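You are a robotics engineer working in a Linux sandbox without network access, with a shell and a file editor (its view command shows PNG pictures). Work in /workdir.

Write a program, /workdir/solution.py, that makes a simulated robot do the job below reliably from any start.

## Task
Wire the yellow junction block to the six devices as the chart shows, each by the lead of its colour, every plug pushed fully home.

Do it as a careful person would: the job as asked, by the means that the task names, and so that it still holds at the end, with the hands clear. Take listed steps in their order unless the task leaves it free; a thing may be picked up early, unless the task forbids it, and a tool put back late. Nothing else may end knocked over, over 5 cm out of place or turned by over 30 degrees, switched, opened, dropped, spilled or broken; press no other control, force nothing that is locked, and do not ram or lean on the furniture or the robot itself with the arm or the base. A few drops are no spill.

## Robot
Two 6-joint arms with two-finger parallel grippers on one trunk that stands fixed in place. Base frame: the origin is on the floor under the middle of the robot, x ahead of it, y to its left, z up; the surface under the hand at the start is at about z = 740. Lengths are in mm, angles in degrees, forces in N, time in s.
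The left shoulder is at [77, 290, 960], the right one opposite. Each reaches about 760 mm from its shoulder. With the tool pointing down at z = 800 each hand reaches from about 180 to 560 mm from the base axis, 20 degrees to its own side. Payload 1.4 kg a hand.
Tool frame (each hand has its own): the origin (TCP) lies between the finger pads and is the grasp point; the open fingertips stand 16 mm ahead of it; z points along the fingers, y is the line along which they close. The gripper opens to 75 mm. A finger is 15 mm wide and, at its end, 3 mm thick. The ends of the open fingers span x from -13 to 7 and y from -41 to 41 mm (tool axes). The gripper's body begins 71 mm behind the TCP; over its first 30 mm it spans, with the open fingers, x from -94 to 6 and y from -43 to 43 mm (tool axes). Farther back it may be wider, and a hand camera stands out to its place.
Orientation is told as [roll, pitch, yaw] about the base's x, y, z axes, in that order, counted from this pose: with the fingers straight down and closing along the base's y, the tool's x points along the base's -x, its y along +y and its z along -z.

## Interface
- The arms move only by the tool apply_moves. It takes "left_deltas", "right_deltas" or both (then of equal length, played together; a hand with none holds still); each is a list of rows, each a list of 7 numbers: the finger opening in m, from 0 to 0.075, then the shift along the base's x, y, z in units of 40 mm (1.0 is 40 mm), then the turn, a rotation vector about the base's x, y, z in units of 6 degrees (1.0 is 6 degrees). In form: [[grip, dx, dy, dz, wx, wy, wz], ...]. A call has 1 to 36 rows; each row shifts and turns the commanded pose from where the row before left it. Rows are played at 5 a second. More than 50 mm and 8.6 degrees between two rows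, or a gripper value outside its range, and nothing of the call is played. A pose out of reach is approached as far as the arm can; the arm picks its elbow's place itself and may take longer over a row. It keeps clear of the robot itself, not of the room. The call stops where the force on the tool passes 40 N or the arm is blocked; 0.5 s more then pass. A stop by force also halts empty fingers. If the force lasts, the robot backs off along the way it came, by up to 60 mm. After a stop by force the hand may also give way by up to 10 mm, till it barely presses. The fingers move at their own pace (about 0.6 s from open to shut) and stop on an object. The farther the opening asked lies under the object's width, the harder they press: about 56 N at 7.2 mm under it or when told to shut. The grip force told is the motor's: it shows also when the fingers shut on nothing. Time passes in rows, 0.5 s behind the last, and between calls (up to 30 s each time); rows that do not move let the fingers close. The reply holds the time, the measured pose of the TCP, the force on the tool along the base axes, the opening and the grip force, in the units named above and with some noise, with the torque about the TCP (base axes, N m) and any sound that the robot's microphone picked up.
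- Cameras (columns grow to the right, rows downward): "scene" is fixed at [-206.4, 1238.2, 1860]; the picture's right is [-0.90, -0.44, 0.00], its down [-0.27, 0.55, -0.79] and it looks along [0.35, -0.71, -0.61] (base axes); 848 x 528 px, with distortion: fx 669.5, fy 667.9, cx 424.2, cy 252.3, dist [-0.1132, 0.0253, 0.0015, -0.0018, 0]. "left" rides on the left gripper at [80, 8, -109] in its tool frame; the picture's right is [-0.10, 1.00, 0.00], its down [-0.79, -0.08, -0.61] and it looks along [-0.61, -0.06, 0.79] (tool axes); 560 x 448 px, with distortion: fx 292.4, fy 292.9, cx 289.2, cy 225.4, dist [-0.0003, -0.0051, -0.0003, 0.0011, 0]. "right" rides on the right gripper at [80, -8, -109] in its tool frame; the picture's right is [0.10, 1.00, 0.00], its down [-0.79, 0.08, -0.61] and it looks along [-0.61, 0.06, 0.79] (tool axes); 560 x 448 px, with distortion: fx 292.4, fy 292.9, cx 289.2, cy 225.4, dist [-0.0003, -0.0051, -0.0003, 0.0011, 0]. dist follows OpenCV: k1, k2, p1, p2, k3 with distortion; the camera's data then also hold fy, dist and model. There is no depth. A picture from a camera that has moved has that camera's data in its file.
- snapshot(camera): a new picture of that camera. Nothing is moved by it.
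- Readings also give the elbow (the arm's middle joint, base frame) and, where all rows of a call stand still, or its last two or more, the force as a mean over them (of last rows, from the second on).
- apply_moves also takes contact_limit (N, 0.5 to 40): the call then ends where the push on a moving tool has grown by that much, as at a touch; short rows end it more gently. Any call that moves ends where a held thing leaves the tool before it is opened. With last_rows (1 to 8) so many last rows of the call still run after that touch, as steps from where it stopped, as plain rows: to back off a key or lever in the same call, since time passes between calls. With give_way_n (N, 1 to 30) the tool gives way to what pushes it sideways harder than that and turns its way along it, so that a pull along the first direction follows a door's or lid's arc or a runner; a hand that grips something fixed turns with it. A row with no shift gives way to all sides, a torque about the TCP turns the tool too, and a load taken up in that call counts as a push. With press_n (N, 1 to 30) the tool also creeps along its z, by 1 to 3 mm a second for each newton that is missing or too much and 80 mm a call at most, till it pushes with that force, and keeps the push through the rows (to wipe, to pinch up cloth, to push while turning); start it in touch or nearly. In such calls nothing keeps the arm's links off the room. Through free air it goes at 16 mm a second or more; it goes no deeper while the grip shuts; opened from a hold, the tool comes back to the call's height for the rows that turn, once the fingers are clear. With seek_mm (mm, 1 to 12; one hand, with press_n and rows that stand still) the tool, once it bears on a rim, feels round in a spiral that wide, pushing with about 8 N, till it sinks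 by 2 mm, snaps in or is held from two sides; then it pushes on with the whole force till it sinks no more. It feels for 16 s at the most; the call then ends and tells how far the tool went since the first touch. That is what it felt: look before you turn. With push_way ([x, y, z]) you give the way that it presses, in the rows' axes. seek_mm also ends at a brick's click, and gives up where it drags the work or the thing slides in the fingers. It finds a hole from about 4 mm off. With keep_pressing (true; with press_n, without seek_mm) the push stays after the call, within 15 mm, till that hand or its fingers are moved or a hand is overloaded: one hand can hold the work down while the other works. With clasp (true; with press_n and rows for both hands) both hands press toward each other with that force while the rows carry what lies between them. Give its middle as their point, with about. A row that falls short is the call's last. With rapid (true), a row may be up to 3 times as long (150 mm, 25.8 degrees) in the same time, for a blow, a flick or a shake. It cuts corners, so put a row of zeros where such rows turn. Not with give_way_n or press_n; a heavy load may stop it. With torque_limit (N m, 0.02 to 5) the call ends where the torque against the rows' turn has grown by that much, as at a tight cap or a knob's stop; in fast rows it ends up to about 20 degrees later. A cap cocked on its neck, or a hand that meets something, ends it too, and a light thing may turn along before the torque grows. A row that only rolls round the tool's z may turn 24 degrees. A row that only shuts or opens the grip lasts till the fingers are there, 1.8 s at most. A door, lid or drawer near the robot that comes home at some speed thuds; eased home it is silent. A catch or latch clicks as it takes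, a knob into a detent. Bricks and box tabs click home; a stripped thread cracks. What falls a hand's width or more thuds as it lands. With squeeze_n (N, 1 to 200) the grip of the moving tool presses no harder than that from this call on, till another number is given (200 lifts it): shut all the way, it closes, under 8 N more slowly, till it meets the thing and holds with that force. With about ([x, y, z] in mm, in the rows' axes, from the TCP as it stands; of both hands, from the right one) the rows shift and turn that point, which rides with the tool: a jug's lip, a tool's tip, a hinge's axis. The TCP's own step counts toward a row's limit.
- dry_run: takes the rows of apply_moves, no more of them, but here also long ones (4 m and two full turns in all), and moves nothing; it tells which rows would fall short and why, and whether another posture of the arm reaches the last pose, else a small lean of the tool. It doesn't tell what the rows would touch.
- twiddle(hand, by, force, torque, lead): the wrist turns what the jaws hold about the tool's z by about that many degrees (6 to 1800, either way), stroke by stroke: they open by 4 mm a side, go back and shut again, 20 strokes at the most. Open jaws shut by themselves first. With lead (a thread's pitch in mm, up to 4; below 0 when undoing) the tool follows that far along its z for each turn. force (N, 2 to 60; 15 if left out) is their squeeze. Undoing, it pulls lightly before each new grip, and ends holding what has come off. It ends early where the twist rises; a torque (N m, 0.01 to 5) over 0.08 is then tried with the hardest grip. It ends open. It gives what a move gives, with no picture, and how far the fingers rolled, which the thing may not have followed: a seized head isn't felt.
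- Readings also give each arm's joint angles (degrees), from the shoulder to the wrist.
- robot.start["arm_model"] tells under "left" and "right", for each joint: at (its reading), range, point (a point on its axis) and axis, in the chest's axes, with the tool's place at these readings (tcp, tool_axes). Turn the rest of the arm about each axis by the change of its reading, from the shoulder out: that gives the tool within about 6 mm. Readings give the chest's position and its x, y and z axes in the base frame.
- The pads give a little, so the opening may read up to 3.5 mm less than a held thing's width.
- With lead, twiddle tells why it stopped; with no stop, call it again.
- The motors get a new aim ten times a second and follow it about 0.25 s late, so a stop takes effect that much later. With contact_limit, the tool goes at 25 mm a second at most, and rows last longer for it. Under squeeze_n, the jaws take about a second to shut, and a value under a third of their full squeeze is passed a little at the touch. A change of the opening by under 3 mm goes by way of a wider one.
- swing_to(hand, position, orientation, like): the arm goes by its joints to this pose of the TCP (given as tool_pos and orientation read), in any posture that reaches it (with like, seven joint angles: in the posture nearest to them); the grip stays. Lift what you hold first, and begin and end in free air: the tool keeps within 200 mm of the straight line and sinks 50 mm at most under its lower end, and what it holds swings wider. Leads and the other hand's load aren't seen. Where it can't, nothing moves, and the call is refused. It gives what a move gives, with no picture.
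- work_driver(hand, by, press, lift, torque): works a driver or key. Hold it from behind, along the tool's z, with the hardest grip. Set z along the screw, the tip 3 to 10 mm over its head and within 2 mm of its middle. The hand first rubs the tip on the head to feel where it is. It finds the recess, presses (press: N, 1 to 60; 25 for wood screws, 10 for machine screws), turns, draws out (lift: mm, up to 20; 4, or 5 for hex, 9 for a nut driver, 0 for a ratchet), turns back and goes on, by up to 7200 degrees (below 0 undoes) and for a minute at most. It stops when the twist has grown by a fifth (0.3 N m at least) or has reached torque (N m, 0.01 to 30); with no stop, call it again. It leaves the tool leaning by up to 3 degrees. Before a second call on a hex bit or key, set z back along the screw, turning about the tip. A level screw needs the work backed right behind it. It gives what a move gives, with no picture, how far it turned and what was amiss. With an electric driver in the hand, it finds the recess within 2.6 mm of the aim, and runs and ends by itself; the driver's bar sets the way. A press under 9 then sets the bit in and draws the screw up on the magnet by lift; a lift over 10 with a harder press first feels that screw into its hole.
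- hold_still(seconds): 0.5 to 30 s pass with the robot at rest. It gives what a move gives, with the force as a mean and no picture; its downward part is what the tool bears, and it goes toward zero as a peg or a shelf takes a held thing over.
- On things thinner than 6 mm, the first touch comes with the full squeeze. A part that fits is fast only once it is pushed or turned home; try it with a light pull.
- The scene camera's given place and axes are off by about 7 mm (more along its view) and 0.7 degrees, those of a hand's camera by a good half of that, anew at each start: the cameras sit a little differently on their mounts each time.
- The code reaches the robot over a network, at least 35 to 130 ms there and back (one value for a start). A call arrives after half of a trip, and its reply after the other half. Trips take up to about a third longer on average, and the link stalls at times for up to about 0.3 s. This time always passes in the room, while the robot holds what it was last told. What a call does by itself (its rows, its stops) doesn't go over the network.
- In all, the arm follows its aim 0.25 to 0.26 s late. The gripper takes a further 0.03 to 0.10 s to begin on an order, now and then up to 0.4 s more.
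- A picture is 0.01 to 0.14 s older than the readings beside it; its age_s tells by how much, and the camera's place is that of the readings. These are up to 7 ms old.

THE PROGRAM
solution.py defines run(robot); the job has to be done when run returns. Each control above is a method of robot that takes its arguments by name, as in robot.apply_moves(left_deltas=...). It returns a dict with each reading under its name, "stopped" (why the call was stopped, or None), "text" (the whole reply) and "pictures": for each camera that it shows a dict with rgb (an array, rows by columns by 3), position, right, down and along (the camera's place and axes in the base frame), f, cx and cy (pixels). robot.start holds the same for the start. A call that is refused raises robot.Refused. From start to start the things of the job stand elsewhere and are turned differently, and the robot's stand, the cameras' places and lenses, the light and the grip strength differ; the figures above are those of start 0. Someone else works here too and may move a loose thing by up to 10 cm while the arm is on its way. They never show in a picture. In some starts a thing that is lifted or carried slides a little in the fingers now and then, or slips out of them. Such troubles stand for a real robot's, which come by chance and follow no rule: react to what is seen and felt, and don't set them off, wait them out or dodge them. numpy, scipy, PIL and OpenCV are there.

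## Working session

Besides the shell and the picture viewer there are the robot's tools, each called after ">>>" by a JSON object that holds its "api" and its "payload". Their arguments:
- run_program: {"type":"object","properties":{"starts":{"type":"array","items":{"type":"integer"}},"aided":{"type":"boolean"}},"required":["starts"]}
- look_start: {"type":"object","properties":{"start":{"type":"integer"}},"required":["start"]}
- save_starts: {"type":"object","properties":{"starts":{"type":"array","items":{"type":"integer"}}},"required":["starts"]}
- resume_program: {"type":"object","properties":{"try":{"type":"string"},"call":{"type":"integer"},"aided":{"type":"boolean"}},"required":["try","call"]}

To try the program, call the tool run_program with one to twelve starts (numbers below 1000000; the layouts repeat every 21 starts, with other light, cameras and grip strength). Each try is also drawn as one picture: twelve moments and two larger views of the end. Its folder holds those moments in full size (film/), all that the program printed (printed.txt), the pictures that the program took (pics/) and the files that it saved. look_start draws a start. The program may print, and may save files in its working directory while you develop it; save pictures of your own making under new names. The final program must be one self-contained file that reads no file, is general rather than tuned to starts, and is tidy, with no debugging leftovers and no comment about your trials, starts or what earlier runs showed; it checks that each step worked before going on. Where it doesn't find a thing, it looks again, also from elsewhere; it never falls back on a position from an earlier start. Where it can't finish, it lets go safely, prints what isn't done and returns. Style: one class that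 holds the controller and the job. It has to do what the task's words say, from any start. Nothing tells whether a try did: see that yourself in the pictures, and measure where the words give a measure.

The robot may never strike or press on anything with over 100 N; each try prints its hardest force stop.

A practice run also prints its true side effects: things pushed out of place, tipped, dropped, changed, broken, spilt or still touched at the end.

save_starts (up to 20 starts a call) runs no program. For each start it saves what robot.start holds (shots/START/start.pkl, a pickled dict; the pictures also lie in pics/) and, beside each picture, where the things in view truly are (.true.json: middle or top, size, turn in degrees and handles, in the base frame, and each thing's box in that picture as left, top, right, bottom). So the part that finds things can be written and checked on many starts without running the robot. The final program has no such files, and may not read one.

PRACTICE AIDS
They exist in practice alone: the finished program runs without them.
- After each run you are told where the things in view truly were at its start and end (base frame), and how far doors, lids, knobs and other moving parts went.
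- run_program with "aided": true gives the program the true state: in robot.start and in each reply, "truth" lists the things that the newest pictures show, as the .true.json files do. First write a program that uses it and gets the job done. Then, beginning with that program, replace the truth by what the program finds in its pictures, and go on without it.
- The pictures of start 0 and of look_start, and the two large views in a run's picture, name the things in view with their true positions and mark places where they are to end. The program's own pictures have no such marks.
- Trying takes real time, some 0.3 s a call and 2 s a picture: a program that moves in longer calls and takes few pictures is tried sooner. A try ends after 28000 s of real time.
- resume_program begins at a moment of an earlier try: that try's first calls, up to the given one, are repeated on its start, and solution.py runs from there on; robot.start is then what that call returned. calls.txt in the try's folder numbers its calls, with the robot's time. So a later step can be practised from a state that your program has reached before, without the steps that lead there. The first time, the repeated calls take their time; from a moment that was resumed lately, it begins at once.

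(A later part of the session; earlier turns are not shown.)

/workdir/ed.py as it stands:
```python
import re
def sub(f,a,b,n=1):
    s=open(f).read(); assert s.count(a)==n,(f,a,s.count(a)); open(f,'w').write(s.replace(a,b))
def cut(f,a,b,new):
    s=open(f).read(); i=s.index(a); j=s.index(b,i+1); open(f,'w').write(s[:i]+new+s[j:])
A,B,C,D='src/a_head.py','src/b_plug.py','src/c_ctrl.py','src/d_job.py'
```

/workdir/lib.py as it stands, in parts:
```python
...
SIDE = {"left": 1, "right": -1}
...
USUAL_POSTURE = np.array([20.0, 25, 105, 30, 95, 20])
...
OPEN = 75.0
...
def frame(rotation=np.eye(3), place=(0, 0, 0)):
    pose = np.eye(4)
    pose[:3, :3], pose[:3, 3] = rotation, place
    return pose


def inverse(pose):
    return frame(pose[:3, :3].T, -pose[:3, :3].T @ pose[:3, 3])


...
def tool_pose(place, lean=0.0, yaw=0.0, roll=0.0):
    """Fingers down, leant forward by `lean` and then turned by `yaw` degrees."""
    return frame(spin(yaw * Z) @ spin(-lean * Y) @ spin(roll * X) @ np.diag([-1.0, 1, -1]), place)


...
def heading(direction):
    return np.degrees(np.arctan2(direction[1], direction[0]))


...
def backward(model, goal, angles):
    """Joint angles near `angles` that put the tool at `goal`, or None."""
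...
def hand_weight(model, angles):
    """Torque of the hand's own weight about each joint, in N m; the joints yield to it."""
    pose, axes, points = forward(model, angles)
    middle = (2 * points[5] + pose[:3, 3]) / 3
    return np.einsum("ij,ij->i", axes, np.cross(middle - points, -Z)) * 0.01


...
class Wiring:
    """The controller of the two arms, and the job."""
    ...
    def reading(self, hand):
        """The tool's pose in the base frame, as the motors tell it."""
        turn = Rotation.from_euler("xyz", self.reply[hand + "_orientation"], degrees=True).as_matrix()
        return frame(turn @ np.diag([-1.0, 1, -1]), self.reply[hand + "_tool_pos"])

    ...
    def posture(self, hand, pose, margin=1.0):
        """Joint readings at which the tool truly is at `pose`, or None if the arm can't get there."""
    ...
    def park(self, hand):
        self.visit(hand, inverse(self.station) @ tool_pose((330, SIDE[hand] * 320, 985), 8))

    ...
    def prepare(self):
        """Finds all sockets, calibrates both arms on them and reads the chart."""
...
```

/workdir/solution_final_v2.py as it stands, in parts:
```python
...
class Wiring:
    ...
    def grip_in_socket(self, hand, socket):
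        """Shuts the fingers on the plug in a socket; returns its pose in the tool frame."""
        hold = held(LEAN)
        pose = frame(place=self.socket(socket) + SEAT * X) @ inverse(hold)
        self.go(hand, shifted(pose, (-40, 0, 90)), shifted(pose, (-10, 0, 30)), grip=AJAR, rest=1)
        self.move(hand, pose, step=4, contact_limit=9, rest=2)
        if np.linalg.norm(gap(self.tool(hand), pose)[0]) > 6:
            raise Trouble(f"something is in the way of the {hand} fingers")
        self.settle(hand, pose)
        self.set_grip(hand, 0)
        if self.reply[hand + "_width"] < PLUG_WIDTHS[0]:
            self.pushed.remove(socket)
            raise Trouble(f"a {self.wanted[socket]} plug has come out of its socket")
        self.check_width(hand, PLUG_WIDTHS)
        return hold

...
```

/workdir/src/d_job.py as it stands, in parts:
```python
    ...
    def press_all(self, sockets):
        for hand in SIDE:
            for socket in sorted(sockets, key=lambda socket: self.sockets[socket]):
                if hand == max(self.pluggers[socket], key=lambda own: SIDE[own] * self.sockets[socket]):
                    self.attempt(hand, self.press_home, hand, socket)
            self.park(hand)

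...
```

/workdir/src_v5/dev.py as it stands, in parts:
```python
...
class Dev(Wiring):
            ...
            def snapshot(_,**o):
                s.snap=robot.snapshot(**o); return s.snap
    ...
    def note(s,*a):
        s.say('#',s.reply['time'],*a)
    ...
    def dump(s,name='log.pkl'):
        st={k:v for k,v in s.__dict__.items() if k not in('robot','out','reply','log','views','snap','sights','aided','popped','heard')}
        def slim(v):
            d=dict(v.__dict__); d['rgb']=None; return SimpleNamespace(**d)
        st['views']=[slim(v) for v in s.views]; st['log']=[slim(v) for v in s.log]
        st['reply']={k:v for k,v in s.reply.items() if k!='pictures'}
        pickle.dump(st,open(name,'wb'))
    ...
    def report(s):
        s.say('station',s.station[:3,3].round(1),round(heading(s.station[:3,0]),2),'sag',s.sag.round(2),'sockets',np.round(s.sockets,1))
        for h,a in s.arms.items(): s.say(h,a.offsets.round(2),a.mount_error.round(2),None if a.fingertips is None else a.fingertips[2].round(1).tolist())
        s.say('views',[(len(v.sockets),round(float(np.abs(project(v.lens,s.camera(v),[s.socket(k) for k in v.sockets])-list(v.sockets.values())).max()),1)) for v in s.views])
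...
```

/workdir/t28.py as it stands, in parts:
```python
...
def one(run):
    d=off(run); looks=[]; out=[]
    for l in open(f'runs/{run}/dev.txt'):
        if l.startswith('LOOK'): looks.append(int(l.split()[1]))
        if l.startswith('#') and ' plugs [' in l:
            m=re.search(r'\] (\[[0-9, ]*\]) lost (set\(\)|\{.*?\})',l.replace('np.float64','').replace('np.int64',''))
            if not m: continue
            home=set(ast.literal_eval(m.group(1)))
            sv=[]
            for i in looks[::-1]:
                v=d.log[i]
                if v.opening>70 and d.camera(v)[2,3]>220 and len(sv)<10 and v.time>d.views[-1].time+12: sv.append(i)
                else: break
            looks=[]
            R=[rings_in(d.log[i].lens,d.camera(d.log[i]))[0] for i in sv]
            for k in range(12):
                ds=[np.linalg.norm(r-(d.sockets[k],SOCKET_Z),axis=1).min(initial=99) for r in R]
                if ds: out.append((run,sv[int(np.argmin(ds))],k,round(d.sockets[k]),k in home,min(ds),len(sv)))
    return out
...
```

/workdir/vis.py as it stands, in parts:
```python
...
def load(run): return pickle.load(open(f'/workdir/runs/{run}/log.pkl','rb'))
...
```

>>> {"api": "run_program", "payload": {"starts": [514,601,604,605,610,615]}}

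```text
start 514: the program ran to its end; ended at 1500 s after 686 calls; force stops 0; side effects: none; picture: runs/028_start514/film.png
truly, at the start (base frame, mm): grey lead middle [310.0, 18.0, 744.0]; grey plug middle [443.0, -7.0, 747.0], turned -116.0 degrees; grey plug middle [415.0, -73.0, 747.0], turned -116.0 degrees; orange lead middle [346.0, 242.0, 743.0]; orange plug middle [479.0, 283.0, 747.0], turned -90.0 degrees; orange plug middle [478.0, 199.0, 747.0], turned -90.0 degrees; green lead middle [266.0, -354.0, 743.0]; green plug middle [381.0, -276.0, 747.0], turned -74.0 degrees; green plug middle [405.0, -357.0, 747.0], turned -74.0 degrees; purple lead middle [285.0, 364.0, 743.0]; purple plug middle [416.0, 406.0, 747.0], turned -90.0 degrees; purple plug middle [417.0, 322.0, 747.0], turned -90.0 degrees; black lead middle [339.0, 77.0, 744.0]; black plug middle [465.0, 141.0, 747.0], turned -77.0 degrees; black plug middle [471.0, 65.0, 747.0], turned -79.0 degrees; yellow lead middle [341.0, -120.0, 743.0]
truly, at the end (base frame, mm): grey lead middle [408.0, -18.0, 773.0]; grey plug middle [514.0, -166.0, 780.0], turned -90.0 degrees; grey plug middle [514.0, 120.0, 780.0], turned 89.0 degrees; orange lead middle [406.0, 230.0, 761.0]; orange plug middle [514.0, 82.0, 780.0], turned -90.0 degrees; orange plug middle [514.0, 370.0, 780.0], turned 90.0 degrees; green lead middle [396.0, 169.0, 762.0]; green plug middle [514.0, 293.0, 780.0], turned -89.0 degrees; green plug middle [514.0, 44.0, 780.0], turned -90.0 degrees; purple lead middle [416.0, 108.0, 759.0]; purple plug middle [514.0, 6.0, 780.0], turned -90.0 degrees; purple plug middle [514.0, 216.0, 780.0], turned -90.0 degrees; black lead middle [408.0, -179.0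, 782.0]; black plug middle [514.0, -32.0, 780.0], turned 90.0 degrees; black plug middle [514.0, -320.0, 780.0], turned -90.0 degrees; yellow lead middle [399.0, -165.0, 771.0]
Trying again: a grey plug has come out of its socket.
All six leads are plugged in.

start 601: the program ran to its end; ended at 1390 s after 662 calls; force stops 0; side effects: none; picture: runs/028_start601/film.png
truly, at the start (base frame, mm): grey lead middle [296.0, -85.0, 746.0]; grey plug middle [397.0, 3.0, 747.0], turned -72.0 degrees; grey plug middle [437.0, -71.0, 747.0], turned -67.0 degrees; orange lead middle [329.0, 288.0, 743.0]; orange plug middle [469.0, 280.0, 747.0], turned -112.0 degrees; orange plug middle [436.0, 203.0, 747.0], turned -109.0 degrees; green lead middle [336.0, -292.0, 743.0]; green plug middle [474.0, -271.0, 747.0], turned -101.0 degrees; green plug middle [458.0, -353.0, 747.0], turned -101.0 degrees; purple lead middle [327.0, 322.0, 746.0]; purple plug middle [421.0, 415.0, 747.0], turned -65.0 degrees; purple plug middle [462.0, 358.0, 747.0], turned -61.0 degrees; black lead middle [340.0, 125.0, 743.0]; black plug middle [478.0, 142.0, 747.0], turned -100.0 degrees; black plug middle [463.0, 59.0, 747.0], turned -100.0 degrees; yellow lead middle [295.0, -135.0, 743.0]
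truly, at the end (base frame, mm): grey lead middle [408.0, -20.0, 771.0]; grey plug middle [514.0, -166.0, 780.0], turned -90.0 degrees; grey plug middle [514.0, 120.0, 780.0], turned 173.0 degrees; orange lead middle [404.0, 225.0, 759.0]; orange plug middle [514.0, 370.0, 780.0], turned -90.0 degrees; orange plug middle [514.0, 82.0, 780.0], turned -90.0 degrees; green lead middle [399.0, 174.0, 764.0]; green plug middle [514.0, 44.0, 779.0], turned -90.0 degrees; green plug middle [514.0, 293.0, 780.0], turned 90.0 degrees; purple lead middle [395.0, 122.0, 781.0]; purple plug middle [514.0, 6.0, 780.0], turned -90.0 degrees; purple plug middle [514.0, 216.0, 780.0], turned 90.0 degrees; black lead middle [404.0, -177.0, 759.0]; black plug middle [514.0, -32.0, 780.0], turned -90.0 degrees; black plug middle [514.0, -320.0, 780.0], turned -90.0 degrees; yellow lead middle [396.0, -163.0, 774.0]
Trying again: a green plug has come out of its socket.
All six leads are plugged in.

start 604: the program ran to its end; ended at 1225 s after 571 calls; force stops 0; side effects: none; picture: runs/028_start604/film.png
truly, at the start (base frame, mm): grey lead middle [312.0, -60.0, 744.0]; grey plug middle [435.0, 5.0, 747.0], turned -80.0 degrees; grey plug middle [450.0, -78.0, 747.0], turned -80.0 degrees; orange lead middle [280.0, 207.0, 744.0]; orange plug middle [411.0, 252.0, 747.0], turned -88.0 degrees; orange plug middle [414.0, 169.0, 747.0], turned -89.0 degrees; green lead middle [349.0, -343.0, 743.0]; green plug middle [470.0, -274.0, 747.0], turned -78.0 degrees; green plug middle [488.0, -356.0, 747.0], turned -78.0 degrees; purple lead middle [344.0, 378.0, 743.0]; purple plug middle [482.0, 384.0, 747.0], turned -105.0 degrees; purple plug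 middle [460.0, 303.0, 747.0], turned -105.0 degrees; black lead middle [348.0, 160.0, 743.0]; black plug middle [484.0, 178.0, 747.0], turned -99.0 degrees; black plug middle [471.0, 95.0, 747.0], turned -99.0 degrees; yellow lead middle [299.0, -90.0, 743.0]
truly, at the end (base frame, mm): grey lead middle [407.0, -18.0, 769.0]; grey plug middle [514.0, -166.0, 780.0], turned -91.0 degrees; grey plug middle [514.0, 120.0, 780.0], turned 90.0 degrees; orange lead middle [405.0, 225.0, 761.0]; orange plug middle [514.0, 82.0, 780.0], turned 90.0 degrees; orange plug middle [514.0, 370.0, 780.0], turned 90.0 degrees; green lead middle [400.0, 174.0, 769.0]; green plug middle [514.0, 44.0, 780.0], turned -89.0 degrees; green plug middle [514.0, 293.0, 780.0], turned 90.0 degrees; purple lead middle [391.0, 110.0, 760.0]; purple plug middle [514.0, 216.0, 780.0], turned -89.0 degrees; purple plug middle [514.0, 6.0, 780.0], turned -91.0 degrees; black lead middle [404.0, -177.0, 762.0]; black plug middle [514.0, -32.0, 780.0], turned -90.0 degrees; black plug middle [514.0, -320.0, 780.0], turned -90.0 degrees; yellow lead middle [409.0, -154.0, 760.0]
All six leads are plugged in.

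start 605: the program ran to its end; ended at 1226 s after 562 calls; force stops 0; side effects: none; picture: runs/028_start605/film.png
truly, at the start (base frame, mm): grey lead middle [284.0, -37.0, 743.0]; grey plug middle [414.0, 3.0, 747.0], turned -97.0 degrees; grey plug middle [417.0, -83.0, 747.0], turned -90.0 degrees; orange lead middle [272.0, 185.0, 745.0]; orange plug middle [386.0, 263.0, 747.0], turned -69.0 degrees; orange plug middle [405.0, 198.0, 747.0], turned -73.0 degrees; green lead middle [273.0, -279.0, 743.0]; green plug middle [411.0, -263.0, 747.0], turned -101.0 degrees; green plug middle [395.0, -346.0, 747.0], turned -101.0 degrees; purple lead middle [332.0, 371.0, 743.0]; purple plug middle [458.0, 429.0, 747.0], turned -83.0 degrees; purple plug middle [469.0, 346.0, 747.0], turned -83.0 degrees; black lead middle [308.0, 123.0, 743.0]; black plug middle [444.0, 120.0, 747.0], turned -107.0 degrees; black plug middle [423.0, 42.0, 747.0], turned -106.0 degrees; yellow lead middle [261.0, -59.0, 744.0]
truly, at the end (base frame, mm): grey lead middle [403.0, -22.0, 761.0]; grey plug middle [514.0, 120.0, 780.0], turned -90.0 degrees; grey plug middle [514.0, -166.0, 780.0], turned -91.0 degrees; orange lead middle [407.0, 221.0, 765.0]; orange plug middle [514.0, 82.0, 780.0], turned 90.0 degrees; orange plug middle [514.0, 370.0, 780.0], turned -90.0 degrees; green lead middle [397.0, 168.0, 759.0]; green plug middle [514.0, 293.0, 780.0], turned -89.0 degrees; green plug middle [514.0, 44.0, 780.0], turned -90.0 degrees; purple lead middle [391.0, 111.0, 760.0]; purple plug middle [514.0, 216.0, 780.0], turned -89.0 degrees; purple plug middle [514.0, 6.0, 780.0], turned -90.0 degrees; black lead middle [408.0, -181.0,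 763.0]; black plug middle [514.0, -320.0, 780.0], turned 90.0 degrees; black plug middle [514.0, -32.0, 780.0], turned -90.0 degrees; yellow lead middle [408.0, -156.0, 760.0]
Trying again: a orange plug has come out of its socket.
All six leads are plugged in.

start 610: the program ran to its end; ended at 1222 s after 553 calls; force stops 0; side effects: none; picture: runs/028_start610/film.png
truly, at the start (base frame, mm): grey lead middle [335.0, -50.0, 743.0]; grey plug middle [471.0, -21.0, 747.0], turned -96.0 degrees; grey plug middle [462.0, -105.0, 747.0], turned -96.0 degrees; orange lead middle [266.0, 198.0, 743.0]; orange plug middle [394.0, 251.0, 747.0], turned -85.0 degrees; orange plug middle [402.0, 168.0, 747.0], turned -85.0 degrees; green lead middle [255.0, -250.0, 743.0]; green plug middle [371.0, -174.0, 747.0], turned -74.0 degrees; green plug middle [394.0, -255.0, 747.0], turned -74.0 degrees; purple lead middle [339.0, 370.0, 743.0]; purple plug middle [475.0, 395.0, 747.0], turned -97.0 degrees; purple plug middle [465.0, 312.0, 747.0], turned -97.0 degrees; black lead middle [344.0, 90.0, 743.0]; black plug middle [477.0, 127.0, 747.0], turned -92.0 degrees; black plug middle [475.0, 43.0, 747.0], turned -92.0 degrees; yellow lead middle [340.0, -219.0, 745.0]
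truly, at the end (base frame, mm): grey lead middle [406.0, -29.0, 772.0]; grey plug middle [514.0, -166.0, 779.0], turned 91.0 degrees; grey plug middle [514.0, 120.0, 780.0], turned -90.0 degrees; orange lead middle [406.0, 228.0, 760.0]; orange plug middle [514.0, 82.0, 780.0], turned -90.0 degrees; orange plug middle [514.0, 370.0, 780.0], turned 89.0 degrees; green lead middle [398.0, 174.0, 767.0]; green plug middle [514.0, 44.0, 780.0], turned -90.0 degrees; green plug middle [514.0, 293.0, 779.0], turned 86.0 degrees; purple lead middle [403.0, 124.0, 787.0]; purple plug middle [514.0, 216.0, 780.0], turned -89.0 degrees; purple plug middle [514.0, 6.0, 780.0], turned 89.0 degrees; black lead middle [404.0, -176.0, 761.0]; black plug middle [514.0, -32.0, 780.0], turned -90.0 degrees; black plug middle [514.0, -320.0, 780.0], turned -90.0 degrees; yellow lead middle [390.0, -152.0, 756.0]
Trying again: a purple plug has come out of its socket.
All six leads are plugged in.

start 615: the program ran to its end; ended at 1096 s after 514 calls; force stops 0; side effects: none; picture: runs/028_start615/film.png
truly, at the start (base frame, mm): grey lead middle [298.0, -44.0, 745.0]; grey plug middle [357.0, 70.0, 747.0], turned -52.0 degrees; grey plug middle [439.0, 12.0, 747.0], turned -60.0 degrees; orange lead middle [320.0, 274.0, 743.0]; orange plug middle [459.0, 279.0, 747.0], turned -106.0 degrees; orange plug middle [436.0, 198.0, 747.0], turned -106.0 degrees; green lead middle [303.0, -350.0, 743.0]; green plug middle [418.0, -272.0, 747.0], turned -73.0 degrees; green plug middle [442.0, -352.0, 747.0], turned -73.0 degrees; purple lead middle [337.0, 422.0, 743.0]; purple plug middle [476.0, 426.0, 747.0], turned -106.0 degrees; purple plug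 middle [453.0, 345.0, 747.0], turned -106.0 degrees; black lead middle [337.0, 86.0, 743.0]; black plug middle [474.0, 138.0, 747.0], turned -85.0 degrees; black plug middle [461.0, 49.0, 747.0], turned -82.0 degrees; yellow lead middle [295.0, -102.0, 743.0]
truly, at the end (base frame, mm): grey lead middle [407.0, -29.0, 766.0]; grey plug middle [514.0, -166.0, 780.0], turned 91.0 degrees; grey plug middle [514.0, 120.0, 780.0], turned -90.0 degrees; orange lead middle [407.0, 230.0, 764.0]; orange plug middle [514.0, 82.0, 780.0], turned -90.0 degrees; orange plug middle [514.0, 370.0, 780.0], turned 90.0 degrees; green lead middle [396.0, 170.0, 764.0]; green plug middle [514.0, 293.0, 780.0], turned -90.0 degrees; green plug middle [514.0, 44.0, 780.0], turned -90.0 degrees; purple lead middle [391.0, 112.0, 760.0]; purple plug middle [514.0, 216.0, 780.0], turned -89.0 degrees; purple plug middle [514.0, 6.0, 779.0], turned -90.0 degrees; black lead middle [404.0, -175.0, 761.0]; black plug middle [514.0, -32.0, 780.0], turned -90.0 degrees; black plug middle [514.0, -320.0, 780.0], turned -90.0 degrees; yellow lead middle [388.0, -157.0, 756.0]
Trying again: a black plug has come out of its socket.
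All six leads are plugged in.
```

```bash
cd /workdir && cp solution_final_v1.py solution.py; for r in runs/028_*; do echo == $r; grep -E "^#" $r/dev.txt | sed 's/np.float64//g' | grep -E "== job|== press|TROUBLE" | grep -A14 "pulled out" | cut -c3-110; done
```

```text
== runs/028_start514
669.5 TROUBLE pulled out 0 grey mode 1
696.2 == press [0]
707.1 TROUBLE a grey plug has come out of its socket
723.9 == job from_socket green [-20.  19.] l 2 -2.9 [-90. 249.]
811.8 == job plug green [-86. 234.] l 6 -5.0 None
853.8 == job from_socket grey [ -20. -191.] r 9 -2.7 [-110.  -31.]
961.7 == job from_socket grey [ -20. -191.] r 9 -1.7 [-130.  -51.]
1048.6 == job plug grey [-113.  -56.] l 0 -5.0 None
1122.3 == job cable black [-162. -105.] r None 3.6 [ -90. -347.]
1193.6 == job plug black [-124. -267.] r 4 2.0 [-130. -347.]
1283.0 == job plug black [-145. -309.] r 10 -5.0 None
1328.2 == press [0, 1, 2, 3, 4, 5, 6, 7, 8, 9, 10, 11]
== runs/028_start601
460.9 TROUBLE pulled out 2 green mode 1
487.5 == press [2]
497.2 TROUBLE a green plug has come out of its socket
514.2 == job from_socket green [-20. 267.] l 2 -2.9 [-90. 239.]
601.6 == job plug green [-89. 209.] l 7 -5.0 None
647.1 == job plug black [-56. 117.] l 4 0.4 [ -90. -207.]
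752.7 == job from_socket black [-20. -57.] r 4 -2.9 [ -90. -347.]
843.9 == job plug black [ -87. -324.] r 10 -5.1 None
887.5 == press [10]
915.1 == job plug grey [-135.  -22.] r 8 0.3 [-130.   19.]
994.0 == job plug grey [-117.  -16.] l 0 -5.0 None
1062.5 == job plug purple [-113.  388.] l 3 0.0 [-90. 191.]
1141.7 == press [10]
1169.4 == job plug purple [-84. 173.] l 9 -5.0 None
1209.7 == press [10]
== runs/028_start604
491.9 TROUBLE pulled out 1 orange mode 0
518.1 == job plug orange [-45.  50.] l 1 -5.0 None
562.7 == job plug black [ -91. -325.] r 10 -4.4 None
606.4 == job plug grey [-96. -14.] r 9 0.6 [-130.   29.]
685.0 == job plug grey [-122.    8.] l 0 -5.0 None
729.9 == job plug purple [-76. 278.] l 3 0.1 [-90. 191.]
808.0 == job plug purple [-107.  178.] l 8 -5.0 None
850.0 == job plug green [ -66. -296.] r 2 0.3 [-90. 139.]
931.4 == job from_socket green [-20.  19.] l 2 -2.9 [-90. 239.]
1014.5 == job plug green [-94. 240.] l 6 -5.1 None
1056.2 == press [0, 1, 2, 3, 4, 5, 6, 7, 8, 9, 10, 11]
== runs/028_start605
666.7 TROUBLE pulled out 11 orange mode 1
694.9 == press [11]
703.9 TROUBLE a orange plug has come out of its socket
720.1 == job plug grey [-129.  -86.] r 9 -5.0 None
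797.4 == job from_socket orange [-20.  57.] l 11 -2.8 [-90. 136.]
881.7 == job plug orange [-86. 157.] l 1 -5.0 None
925.7 == job plug purple [-75. 405.] l 6 0.1 [-90. -28.]
1008.7 == job plug purple [-85.  -9.] r 3 -5.0 None
1051.5 == press [0, 1, 2, 3, 4, 5, 6, 7, 8, 9, 10, 11]
== runs/028_start610
815.0 TROUBLE pulled out 3 purple mode 0
844.2 == press [3]
855.8 TROUBLE a purple plug has come out of its socket
872.4 == job plug grey [ -97. -180.] r 9 -5.0 None
917.0 == job from_socket purple [-20. 190.] l 3 -2.9 [-90. 161.]
1003.2 == job plug purple [-98. 149.] l 8 -5.0 None
1048.3 == press [0, 1, 2, 3, 4, 5, 6, 7, 8, 9, 10, 11]
== runs/028_start615
453.2 TROUBLE pulled out 10 black mode 0
479.6 == press [10]
489.9 TROUBLE a black plug has come out of its socket
504.9 == job plug black [ -41. -335.] r 10 -5.1 None
552.5 == job plug purple [-82. 320.] l 3 0.1 [-110.  111.]
635.0 == job plug purple [-111.  107.] l 7 -5.0 None
679.2 == job plug orange [-75. 254.] l 1 0.1 [-90. 347.]
758.0 == job plug orange [-91. 327.] l 11 -5.1 None
803.2 == job plug green [ -95. -378.] r 2 0.6 [-90. 149.]
883.6 == job plug green [-85. 132.] l 6 -4.6 None
929.4 == press [0, 1, 2, 3, 4, 5, 6, 7, 8, 9, 10, 11]
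```

```bash
cd /workdir && python3 - <<'EOF'
from ed import *
sub(D,'f"a {self.wanted[socket]} plug has come out of its socket"','f"one {self.wanted[socket]} plug has come out of its socket"')
EOF
python3 final.py && cp solution.py solution_final_v2.py && md5sum solution.py && grep -n -i "note(\|open(\|pickle\|truth\|STRESS\|debug" solution.py; sed -n '/def press_all/,$p' solution.py
```

```text
undefined set()
unknown attrs set() lines 1501
5f2f5496f20e9865747bac2562eb4da8  solution.py
    def press_all(self, sockets):
        for hand in SIDE:
            for socket in sorted(sockets, key=lambda socket: self.sockets[socket]):
                if hand == max(self.pluggers[socket], key=lambda own: SIDE[own] * self.sockets[socket]):
                    self.attempt(hand, self.press_home, hand, socket)
            self.park(hand)

    def wire(self):
        """Looks, does the best step, and looks again, until every plug is pressed home and seen in its socket.

        A wired socket that looks empty is pressed at once, for the fingers feel whether its plug is there.
        """
        thorough, presses = False, Counter()
        for _ in range(70):
            plugs = self.survey(thorough)
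            loose = len(self.wanted) - len(self.home)
            job = self.next_job(plugs)
            thorough = not thorough and loose > 0 and (job is None or job.rescue and len(plugs) < loose)
            if thorough:
                continue
            due = ([k for k in self.home if presses[k] < 2 and self.shows_hole(k)]
                   or [k for k in self.home - self.firm if presses[k] < 4 and job is None])
            if due:
                presses.update(due)
                self.press_all(due)
            elif job is None:
                break
            else:
                presses.clear()
                worked = self.attempt(job.hand, self.carry_out, job)
                self.tries += [(("take", job.colour), middle_of(job.grasp))] * (job.rescue + (not worked))

    def work(self):
        try:
            self.prepare()
            self.wire()
        except Trouble as trouble:
            print(f"Stopped: {trouble}.")
            for hand in SIDE:
                with suppress(Trouble):
                    self.let_go(hand)
                    self.park(hand)
        undone = [colour for colour in COLOURS if not self.wanted or set(self.ends(colour)) - (self.home & self.firm)]
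        print(f"Not done: the {', '.join(undone)} lead(s)." if undone else "All six leads are plugged in.")


def run(robot):
    Wiring(robot).work()
```

>>> {"api": "run_program", "payload": {"starts": [703,706,709,710,711,713]}}

```text
start 703: the program ran to its end; ended at 1178 s after 533 calls; force stops 0; side effects: none; picture: runs/029_start703/film.png
truly, at the start (base frame, mm): grey lead middle [310.0, 18.0, 744.0]; grey plug middle [443.0, -7.0, 747.0], turned -116.0 degrees; grey plug middle [415.0, -73.0, 747.0], turned -116.0 degrees; orange lead middle [346.0, 242.0, 743.0]; orange plug middle [479.0, 283.0, 747.0], turned -90.0 degrees; orange plug middle [478.0, 199.0, 747.0], turned -90.0 degrees; green lead middle [266.0, -354.0, 743.0]; green plug middle [381.0, -276.0, 747.0], turned -74.0 degrees; green plug middle [405.0, -357.0, 747.0], turned -74.0 degrees; purple lead middle [285.0, 364.0, 743.0]; purple plug middle [416.0, 406.0, 747.0], turned -90.0 degrees; purple plug middle [417.0, 322.0, 747.0], turned -90.0 degrees; black lead middle [339.0, 77.0, 744.0]; black plug middle [465.0, 141.0, 747.0], turned -77.0 degrees; black plug middle [471.0, 65.0, 747.0], turned -79.0 degrees; yellow lead middle [341.0, -120.0, 743.0]
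truly, at the end (base frame, mm): grey lead middle [413.0, -21.0, 770.0]; grey plug middle [514.0, -166.0, 779.0], turned -91.0 degrees; grey plug middle [514.0, 120.0, 780.0], turned -89.0 degrees; orange lead middle [490.0, 264.0, 784.0]; orange plug middle [512.0, 370.0, 778.0], turned 96.0 degrees; orange plug middle [510.0, 83.0, 779.0], turned 87.0 degrees; green lead middle [396.0, 167.0, 759.0]; green plug middle [514.0, 292.0, 779.0], turned -89.0 degrees; green plug middle [514.0, 44.0, 780.0], turned -90.0 degrees; purple lead middle [415.0, 108.0, 761.0]; purple plug middle [514.0, 6.0, 780.0], turned -91.0 degrees; purple plug middle [514.0, 216.0, 780.0], turned -89.0 degrees; black lead middle [410.0, -190.0, 775.0]; black plug middle [514.0, -32.0, 779.0], turned 89.0 degrees; black plug middle [514.0, -320.0, 780.0], turned -90.0 degrees; yellow lead middle [396.0, -164.0, 772.0]
All six leads are plugged in.

start 706: the program ran to its end; ended at 1155 s after 543 calls; force stops 0; side effects: none; picture: runs/029_start706/film.png
truly, at the start (base frame, mm): grey lead middle [296.0, -85.0, 746.0]; grey plug middle [397.0, 3.0, 747.0], turned -72.0 degrees; grey plug middle [437.0, -71.0, 747.0], turned -67.0 degrees; orange lead middle [329.0, 288.0, 743.0]; orange plug middle [469.0, 280.0, 747.0], turned -112.0 degrees; orange plug middle [436.0, 203.0, 747.0], turned -109.0 degrees; green lead middle [336.0, -292.0, 743.0]; green plug middle [474.0, -271.0, 747.0], turned -101.0 degrees; green plug middle [458.0, -353.0, 747.0], turned -101.0 degrees; purple lead middle [327.0, 322.0, 746.0]; purple plug middle [421.0, 415.0, 747.0], turned -65.0 degrees; purple plug middle [462.0, 358.0, 747.0], turned -61.0 degrees; black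 lead middle [340.0, 125.0, 743.0]; black plug middle [478.0, 142.0, 747.0], turned -100.0 degrees; black plug middle [463.0, 59.0, 747.0], turned -100.0 degrees; yellow lead middle [295.0, -135.0, 743.0]
truly, at the end (base frame, mm): grey lead middle [411.0, -20.0, 771.0]; grey plug middle [513.0, -166.0, 779.0], turned -90.0 degrees; grey plug middle [514.0, 120.0, 780.0], turned -88.0 degrees; orange lead middle [404.0, 225.0, 758.0]; orange plug middle [514.0, 370.0, 780.0], turned -90.0 degrees; orange plug middle [514.0, 82.0, 780.0], turned -90.0 degrees; green lead middle [397.0, 166.0, 759.0]; green plug middle [514.0, 293.0, 780.0], turned -90.0 degrees; green plug middle [514.0, 44.0, 780.0], turned -90.0 degrees; purple lead middle [395.0, 118.0, 771.0]; purple plug middle [514.0, 6.0, 780.0], turned -90.0 degrees; purple plug middle [514.0, 216.0, 780.0], turned 90.0 degrees; black lead middle [404.0, -178.0, 758.0]; black plug middle [514.0, -32.0, 779.0], turned -90.0 degrees; black plug middle [514.0, -320.0, 780.0], turned -90.0 degrees; yellow lead middle [398.0, -166.0, 774.0]
All six leads are plugged in.

start 709: the program ran to its end; ended at 1293 s after 602 calls; force stops 0; side effects: none; picture: runs/029_start709/film.png
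truly, at the start (base frame, mm): grey lead middle [312.0, -60.0, 744.0]; grey plug middle [435.0, 5.0, 747.0], turned -80.0 degrees; grey plug middle [450.0, -78.0, 747.0], turned -80.0 degrees; orange lead middle [280.0, 207.0, 744.0]; orange plug middle [411.0, 252.0, 747.0], turned -88.0 degrees; orange plug middle [414.0, 169.0, 747.0], turned -89.0 degrees; green lead middle [349.0, -343.0, 743.0]; green plug middle [470.0, -274.0, 747.0], turned -78.0 degrees; green plug middle [488.0, -356.0, 747.0], turned -78.0 degrees; purple lead middle [344.0, 378.0, 743.0]; purple plug middle [482.0, 384.0, 747.0], turned -105.0 degrees; purple plug middle [460.0, 303.0, 747.0], turned -105.0 degrees; black lead middle [348.0, 160.0, 743.0]; black plug middle [484.0, 178.0, 747.0], turned -99.0 degrees; black plug middle [471.0, 95.0, 747.0], turned -99.0 degrees; yellow lead middle [299.0, -90.0, 743.0]
truly, at the end (base frame, mm): grey lead middle [404.0, -23.0, 758.0]; grey plug middle [514.0, 120.0, 780.0], turned -90.0 degrees; grey plug middle [514.0, -166.0, 780.0], turned -90.0 degrees; orange lead middle [422.0, 237.0, 769.0]; orange plug middle [514.0, 82.0, 780.0], turned -90.0 degrees; orange plug middle [514.0, 370.0, 780.0], turned 90.0 degrees; green lead middle [396.0, 165.0, 767.0]; green plug middle [514.0, 293.0, 781.0], turned -89.0 degrees; green plug middle [514.0, 44.0, 780.0], turned -90.0 degrees; purple lead middle [405.0, 113.0, 773.0]; purple plug middle [514.0, 6.0, 780.0], turned 90.0 degrees; purple plug middle [514.0, 216.0, 780.0], turned -90.0 degrees; black lead middle [406.0, -169.0, 771.0]; black plug middle [514.0, -320.0, 780.0], turned -90.0 degrees; black plug middle [514.0, -32.0, 780.0], turned 90.0 degrees; yellow lead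 middle [409.0, -155.0, 760.0]
Trying again: the green plug did not go in.
All six leads are plugged in.

start 710: the program ran to its end; ended at 1089 s after 529 calls; force stops 0; side effects: none; picture: runs/029_start710/film.png
truly, at the start (base frame, mm): grey lead middle [284.0, -37.0, 743.0]; grey plug middle [414.0, 3.0, 747.0], turned -97.0 degrees; grey plug middle [417.0, -83.0, 747.0], turned -90.0 degrees; orange lead middle [272.0, 185.0, 745.0]; orange plug middle [386.0, 263.0, 747.0], turned -69.0 degrees; orange plug middle [405.0, 198.0, 747.0], turned -73.0 degrees; green lead middle [273.0, -279.0, 743.0]; green plug middle [411.0, -263.0, 747.0], turned -101.0 degrees; green plug middle [395.0, -346.0, 747.0], turned -101.0 degrees; purple lead middle [332.0, 371.0, 743.0]; purple plug middle [458.0, 429.0, 747.0], turned -83.0 degrees; purple plug middle [469.0, 346.0, 747.0], turned -83.0 degrees; black lead middle [308.0, 123.0, 743.0]; black plug middle [444.0, 120.0, 747.0], turned -107.0 degrees; black plug middle [423.0, 42.0, 747.0], turned -106.0 degrees; yellow lead middle [261.0, -59.0, 744.0]
truly, at the end (base frame, mm): grey lead middle [408.0, -18.0, 765.0]; grey plug middle [513.0, -166.0, 779.0], turned -91.0 degrees; grey plug middle [514.0, 120.0, 780.0], turned 90.0 degrees; orange lead middle [423.0, 235.0, 769.0]; orange plug middle [514.0, 82.0, 780.0], turned -90.0 degrees; orange plug middle [514.0, 370.0, 780.0], turned 90.0 degrees; green lead middle [396.0, 165.0, 766.0]; green plug middle [514.0, 293.0, 781.0], turned -89.0 degrees; green plug middle [514.0, 44.0, 780.0], turned -90.0 degrees; purple lead middle [406.0, 113.0, 773.0]; purple plug middle [514.0, 6.0, 780.0], turned 90.0 degrees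; purple plug middle [514.0, 216.0, 780.0], turned -90.0 degrees; black lead middle [408.0, -181.0, 765.0]; black plug middle [514.0, -320.0, 780.0], turned 90.0 degrees; black plug middle [514.0, -32.0, 780.0], turned -90.0 degrees; yellow lead middle [408.0, -157.0, 760.0]
Trying again: the green plug did not go in.
All six leads are plugged in.

start 711: the program ran to its end; ended at 1284 s after 600 calls; force stops 0; side effects: none; picture: runs/029_start711/film.png
truly, at the start (base frame, mm): grey lead middle [335.0, -115.0, 744.0]; grey plug middle [444.0, -25.0, 747.0], turned -62.0 degrees; grey plug middle [467.0, -98.0, 747.0], turned -65.0 degrees; orange lead middle [267.0, 180.0, 744.0]; orange plug middle [403.0, 202.0, 747.0], turned -99.0 degrees; orange plug middle [391.0, 118.0, 747.0], turned -99.0 degrees; green lead middle [262.0, -352.0, 743.0]; green plug middle [372.0, -268.0, 747.0], turned -70.0 degrees; green plug middle [400.0, -347.0, 747.0], turned -70.0 degrees; purple lead middle [275.0, 380.0, 743.0]; purple plug middle [405.0, 428.0, 747.0], turned -87.0 degrees; purple plug middle [409.0, 344.0, 747.0], turned -87.0 degrees; black lead middle [345.0, 125.0, 743.0]; black plug middle [477.0, 166.0, 747.0], turned -90.0 degrees; black plug middle [477.0, 82.0, 747.0], turned -91.0 degrees; yellow lead middle [336.0, -203.0, 744.0]
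truly, at the end (base frame, mm): grey lead middle [404.0, -24.0, 768.0]; grey plug middle [514.0, 120.0, 780.0], turned 90.0 degrees; grey plug middle [514.0, -166.0, 780.0], turned -91.0 degrees; orange lead middle [403.0, 226.0, 759.0]; orange plug middle [514.0, 370.0, 780.0], turned -90.0 degrees; orange plug middle [513.0, 82.0, 779.0], turned -91.0 degrees; green lead middle [396.0, 168.0, 762.0]; green plug middle [514.0, 293.0, 780.0], turned -90.0 degrees; green plug middle [514.0, 44.0, 780.0], turned -90.0 degrees; purple lead middle [391.0, 113.0, 758.0]; purple plug middle [514.0, 216.0, 780.0], turned -90.0 degrees; purple plug middle [514.0, 6.0, 780.0], turned -90.0 degrees; black lead middle [404.0, -175.0, 761.0]; black plug middle [514.0, -32.0, 780.0], turned -90.0 degrees; black plug middle [514.0, -320.0, 780.0], turned -90.0 degrees; yellow lead middle [396.0, -168.0, 769.0]
All six leads are plugged in.

start 713: the program ran to its end; ended at 1035 s after 478 calls; force stops 0; side effects: none; picture: runs/029_start713/film.png
truly, at the start (base frame, mm): grey lead middle [277.0, -9.0, 743.0]; grey plug middle [381.0, 83.0, 747.0], turned -68.0 degrees; grey plug middle [417.0, -2.0, 747.0], turned -71.0 degrees; orange lead middle [292.0, 237.0, 744.0]; orange plug middle [413.0, 302.0, 747.0], turned -86.0 degrees; orange plug middle [431.0, 209.0, 747.0], turned -82.0 degrees; green lead middle [266.0, -378.0, 741.0]; green plug middle [362.0, -278.0, 747.0], turned -61.0 degrees; green plug middle [402.0, -352.0, 747.0], turned -61.0 degrees; purple lead middle [319.0, 328.0, 744.0]; purple plug middle [421.0, 415.0, 747.0], turned -65.0 degrees; purple plug middle [461.0, 342.0, 747.0], turned -71.0 degrees; black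 lead middle [320.0, 99.0, 744.0]; black plug middle [474.0, 151.0, 747.0], turned -84.0 degrees; black plug middle [424.0, 20.0, 747.0], turned -96.0 degrees; yellow lead middle [292.0, -135.0, 743.0]
truly, at the end (base frame, mm): grey lead middle [403.0, -23.0, 758.0]; grey plug middle [514.0, 120.0, 780.0], turned -90.0 degrees; grey plug middle [513.0, -166.0, 779.0], turned -91.0 degrees; orange lead middle [404.0, 226.0, 760.0]; orange plug middle [514.0, 370.0, 780.0], turned -90.0 degrees; orange plug middle [514.0, 82.0, 780.0], turned -90.0 degrees; green lead middle [396.0, 163.0, 762.0]; green plug middle [514.0, 293.0, 780.0], turned -90.0 degrees; green plug middle [514.0, 44.0, 780.0], turned -90.0 degrees; purple lead middle [398.0, 123.0, 771.0]; purple plug middle [514.0, 6.0, 780.0], turned -91.0 degrees; purple plug middle [514.0, 216.0, 780.0], turned 90.0 degrees; black lead middle [405.0, -180.0, 762.0]; black plug middle [513.0, -320.0, 779.0], turned 90.0 degrees; black plug middle [514.0, -32.0, 780.0], turned -90.0 degrees; yellow lead middle [396.0, -180.0, 760.0]
All six leads are plugged in.
```

```bash
cd /workdir && md5sum solution.py && grep snapshot runs/029_start703/calls.txt | tail -n +19 | awk '{printf "%s:%s ", $1,$2}'; echo; ls runs/029_start703/pics | grep png | tail -n +22 | tr '\n' ' '
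```

```text
5f2f5496f20e9865747bac2562eb4da8  solution.py
44:72.7 46:75.2 47:75.3 49:81.7 61:131.3 71:148.8 74:153.8 76:156.3 77:156.4 79:162.6 87:176.0 96:192.3 99:197.4 101:199.9 102:200.0 104:206.8 116:257.6 126:274.8 129:279.8 131:282.3 132:282.5 134:290.1 141:306.1 150:322.1 153:327.2 155:329.9 156:330.0 158:335.2 169:384.6 178:401.0 181:406.1 183:408.8 184:408.9 186:416.3 194:432.9 203:448.9 206:453.9 208:456.5 209:456.6 211:461.5 213:463.4 215:466.2 217:468.1 220:472.1 222:474.0 224:476.9 226:478.8 228:480.7 229:480.8 231:487.6 245:540.3 248:545.3 250:548.0 251:548.1 253:553.5 264:602.7 273:618.5 276:623.5 278:626.1 279:626.3 281:632.7 289:647.5 298:664.2 301:669.2 303:671.9 304:672.0 306:676.3 318:729.1 328:746.4 331:751.5 333:753.9 334:754.0 336:758.9 343:774.2 355:801.3 358:806.3 360:809.0 361:809.1 363:814.5 380:874.0 383:879.0 385:881.5 386:881.6 388:887.6 401:938.9 403:940.2 413:957.3 416:962.4 418:964.9 419:965.0 421:968.8 428:982.9 437:1000.0 440:1005.0 442:1007.5 443:1007.6 527:1170.7 530:1175.7 532:1178.2 533:1178.3 
056_left.png 058_left.png 059_right.png 062_right.png 078_right.png 090_right.png 094_left.png 096_left.png 097_right.png 100_right.png 109_right.png 119_right.png 123_left.png 125_left.png 126_right.png 129_right.png 143_right.png 154_right.png 158_left.png 160_left.png 161_right.png 163_left.png 171_left.png 181_left.png 184_right.png 187_left.png 188_right.png 190_left.png 203_left.png 212_left.png 216_right.png 218_left.png 219_right.png 221_left.png 230_left.png 239_left.png 243_right.png 245_left.png 246_right.png 248_right.png 250_right.png 252_right.png 254_right.png 257_left.png 259_left.png 261_left.png 264_left.png 266_left.png 267_right.png 269_left.png 284_left.png 288_right.png 290_left.png 291_right.png 293_left.png 305_left.png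 315_left.png 318_right.png 320_left.png 321_right.png 323_left.png 332_left.png 341_left.png 344_right.png 346_left.png 347_right.png 349_right.png 362_right.png 373_right.png 376_left.png 378_left.png 379_right.png 381_left.png 388_left.png 401_left.png 404_right.png 406_left.png 407_right.png 409_right.png 427_right.png 430_left.png 432_left.png 433_right.png 436_right.png 450_right.png 452_right.png 462_right.png 465_left.png 467_left.png 468_right.png 470_right.png 477_right.png 487_right.png 490_left.png 492_left.png 493_right.png 580_right.png 583_left.png 585_left.png 586_right.png 
```

View /workdir/runs/029_start703/film.png

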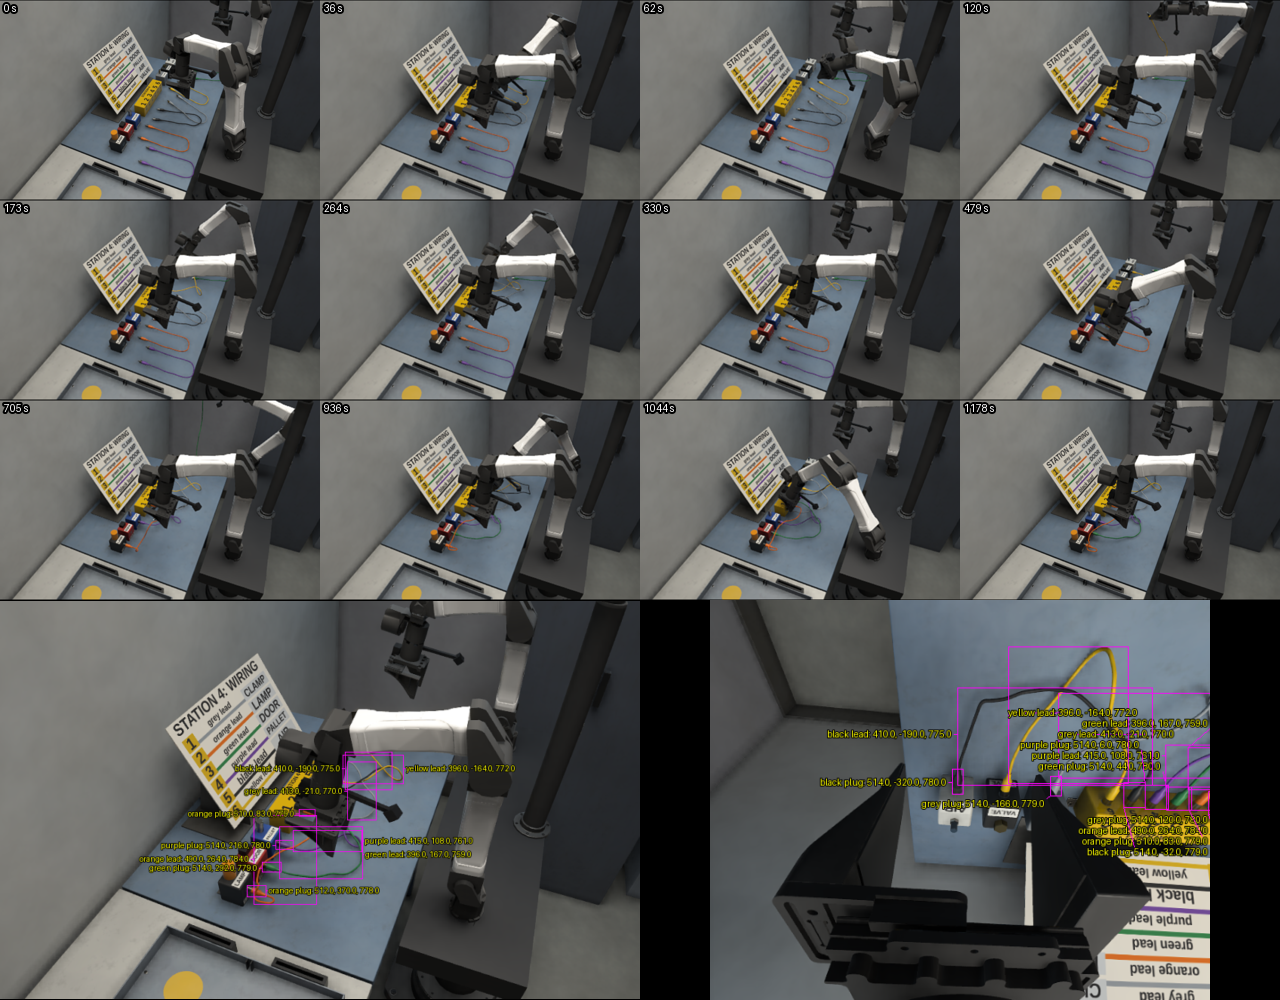

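```bash
cd /workdir && cat > m2.py <<'EOF'
import cv2, numpy as np, sys
r=sys.argv[1]; names=sys.argv[2:]
T=[]
for n in names:
    im=cv2.imread(f'runs/{r}/pics/{n}.png')[::-1,::-1]
    im=np.ascontiguousarray(im[100:448,0:520])
    cv2.putText(im,n,(5,18),cv2.FONT_HERSHEY_SIMPLEX,0.6,(255,255,255),2); T.append(im)
while len(T)%3: T.append(T[0]*0)
cv2.imwrite('tmp/m1.png',np.vstack([np.hstack(T[i:i+3]) for i in range(0,len(T),3)]))
EOF
python3 m2.py 029_start703 290_left 320_left 323_left 332_left 346_left 585_left
```

```text
(no output)
```

View /workdir/tmp/m1.png

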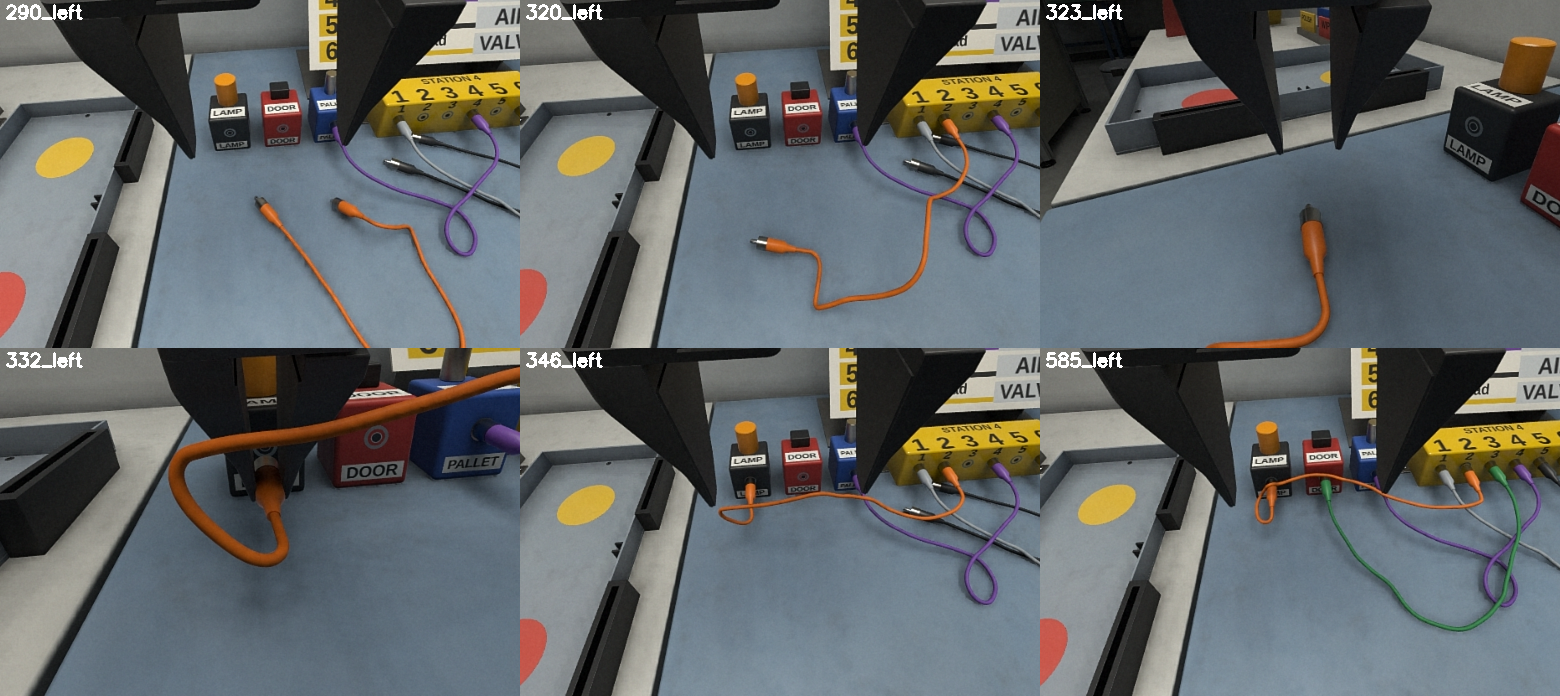

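```bash
cd /workdir && cp exp.py exp_pullout.py && cat >> src/dev.py <<'EOF'
import glob, json
class Replay(Dev):
    """rebuilds the calibration from the pictures of an earlier run"""
    todo=None
    def rebuild(s,run):
        for h in SIDE: Wiring.look(s,h)
        s.todo=[f for f in sorted(glob.glob(f'/workdir/runs/{run}/pics/*.png')) if not f.split('/')[-1].startswith('000')]
        Wiring.prepare(s); s.todo=None
        for h in SIDE: s.arms[h].aim=s.reading(h); s.arms[h].grip=OPEN
    def visit(s,h,pose,grip=OPEN):
        if s.todo is None: return super().visit(h,pose,grip)
        s.arms[h].grip=grip
        return s.posture(h,pose) is not None
    def look(s,h,tag=''):
        if s.todo is None: return super().look(h,tag)
        f=s.todo.pop(0); assert h in f,(h,f)
        p=json.load(open(f[:-4]+'.json')); p['rgb']=np.ascontiguousarray(cv2.imread(f)[...,::-1]); arm=s.arms[h]
        goal=frame(Rotation.from_matrix(np.stack([p['right'],p['down'],p['along']],1)).as_matrix(),p['position'])@inverse(arm.mount)
        b=-SIDE[h]*heading(goal[:3,3]-arm.model.points[0]); t=b+SIDE[h]*heading(np.cross(goal[:3,1],Z))
        a=backward(arm.model,goal,np.r_[b,USUAL_POSTURE[1:5],t])
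        return SimpleNamespace(hand=h,lens=p,rgb=p['rgb'].astype(np.float32),angles=a,weight=hand_weight(arm.model,a),opening=arm.grip,sockets={})
    def odd(s,h,tag):
        r=s.robot.snapshot(camera=h)
        s.note('ODD',tag,[(t['name'][:3],[int(c) for c in t['centre']],int(t['yaw']),t['tilt']) for t in r.get('truth',[]) if 'plug' in t['name'] and t['centre'][0]<514])
EOF
cat > exp.py <<'EOF'
class Run(Replay):
    spy=False
    def play(s,h,rows,**o):
        r=super().play(h,rows,**o)
        if s.spy: s.odd(h,f'{len(rows)} {o} w{s.reply[h+"_width"]} F{s.reply[h+"_contact_force"]}')
        return r
    def work(s):
        s.rebuild('029_start703'); s.report()
        s.pushed=set(range(12)); s.home=set(range(12)); s.dump('cal.pkl')
        s.odd('left','start')
        s.spy=True
        s.press_all([k for k in range(12) if s.sockets[k]>40])
        s.spy=False
        for h in SIDE:
            for y in (60,270):
                for x,z,lean in ((-60,115,5),(-50,110,15),(-90,90,25)):
                    if s.visit(h,tool_pose((x,SIDE[h]*y,z),lean)): s.look(h,f'top {x} {y} {z} {lean}')
            s.park(h)
        s.odd('left','end')
def run(robot):
    d=Run(robot)
    try: d.work()
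    finally: d.dump()
EOF
sh build.sh
```

```text
(no output)
```

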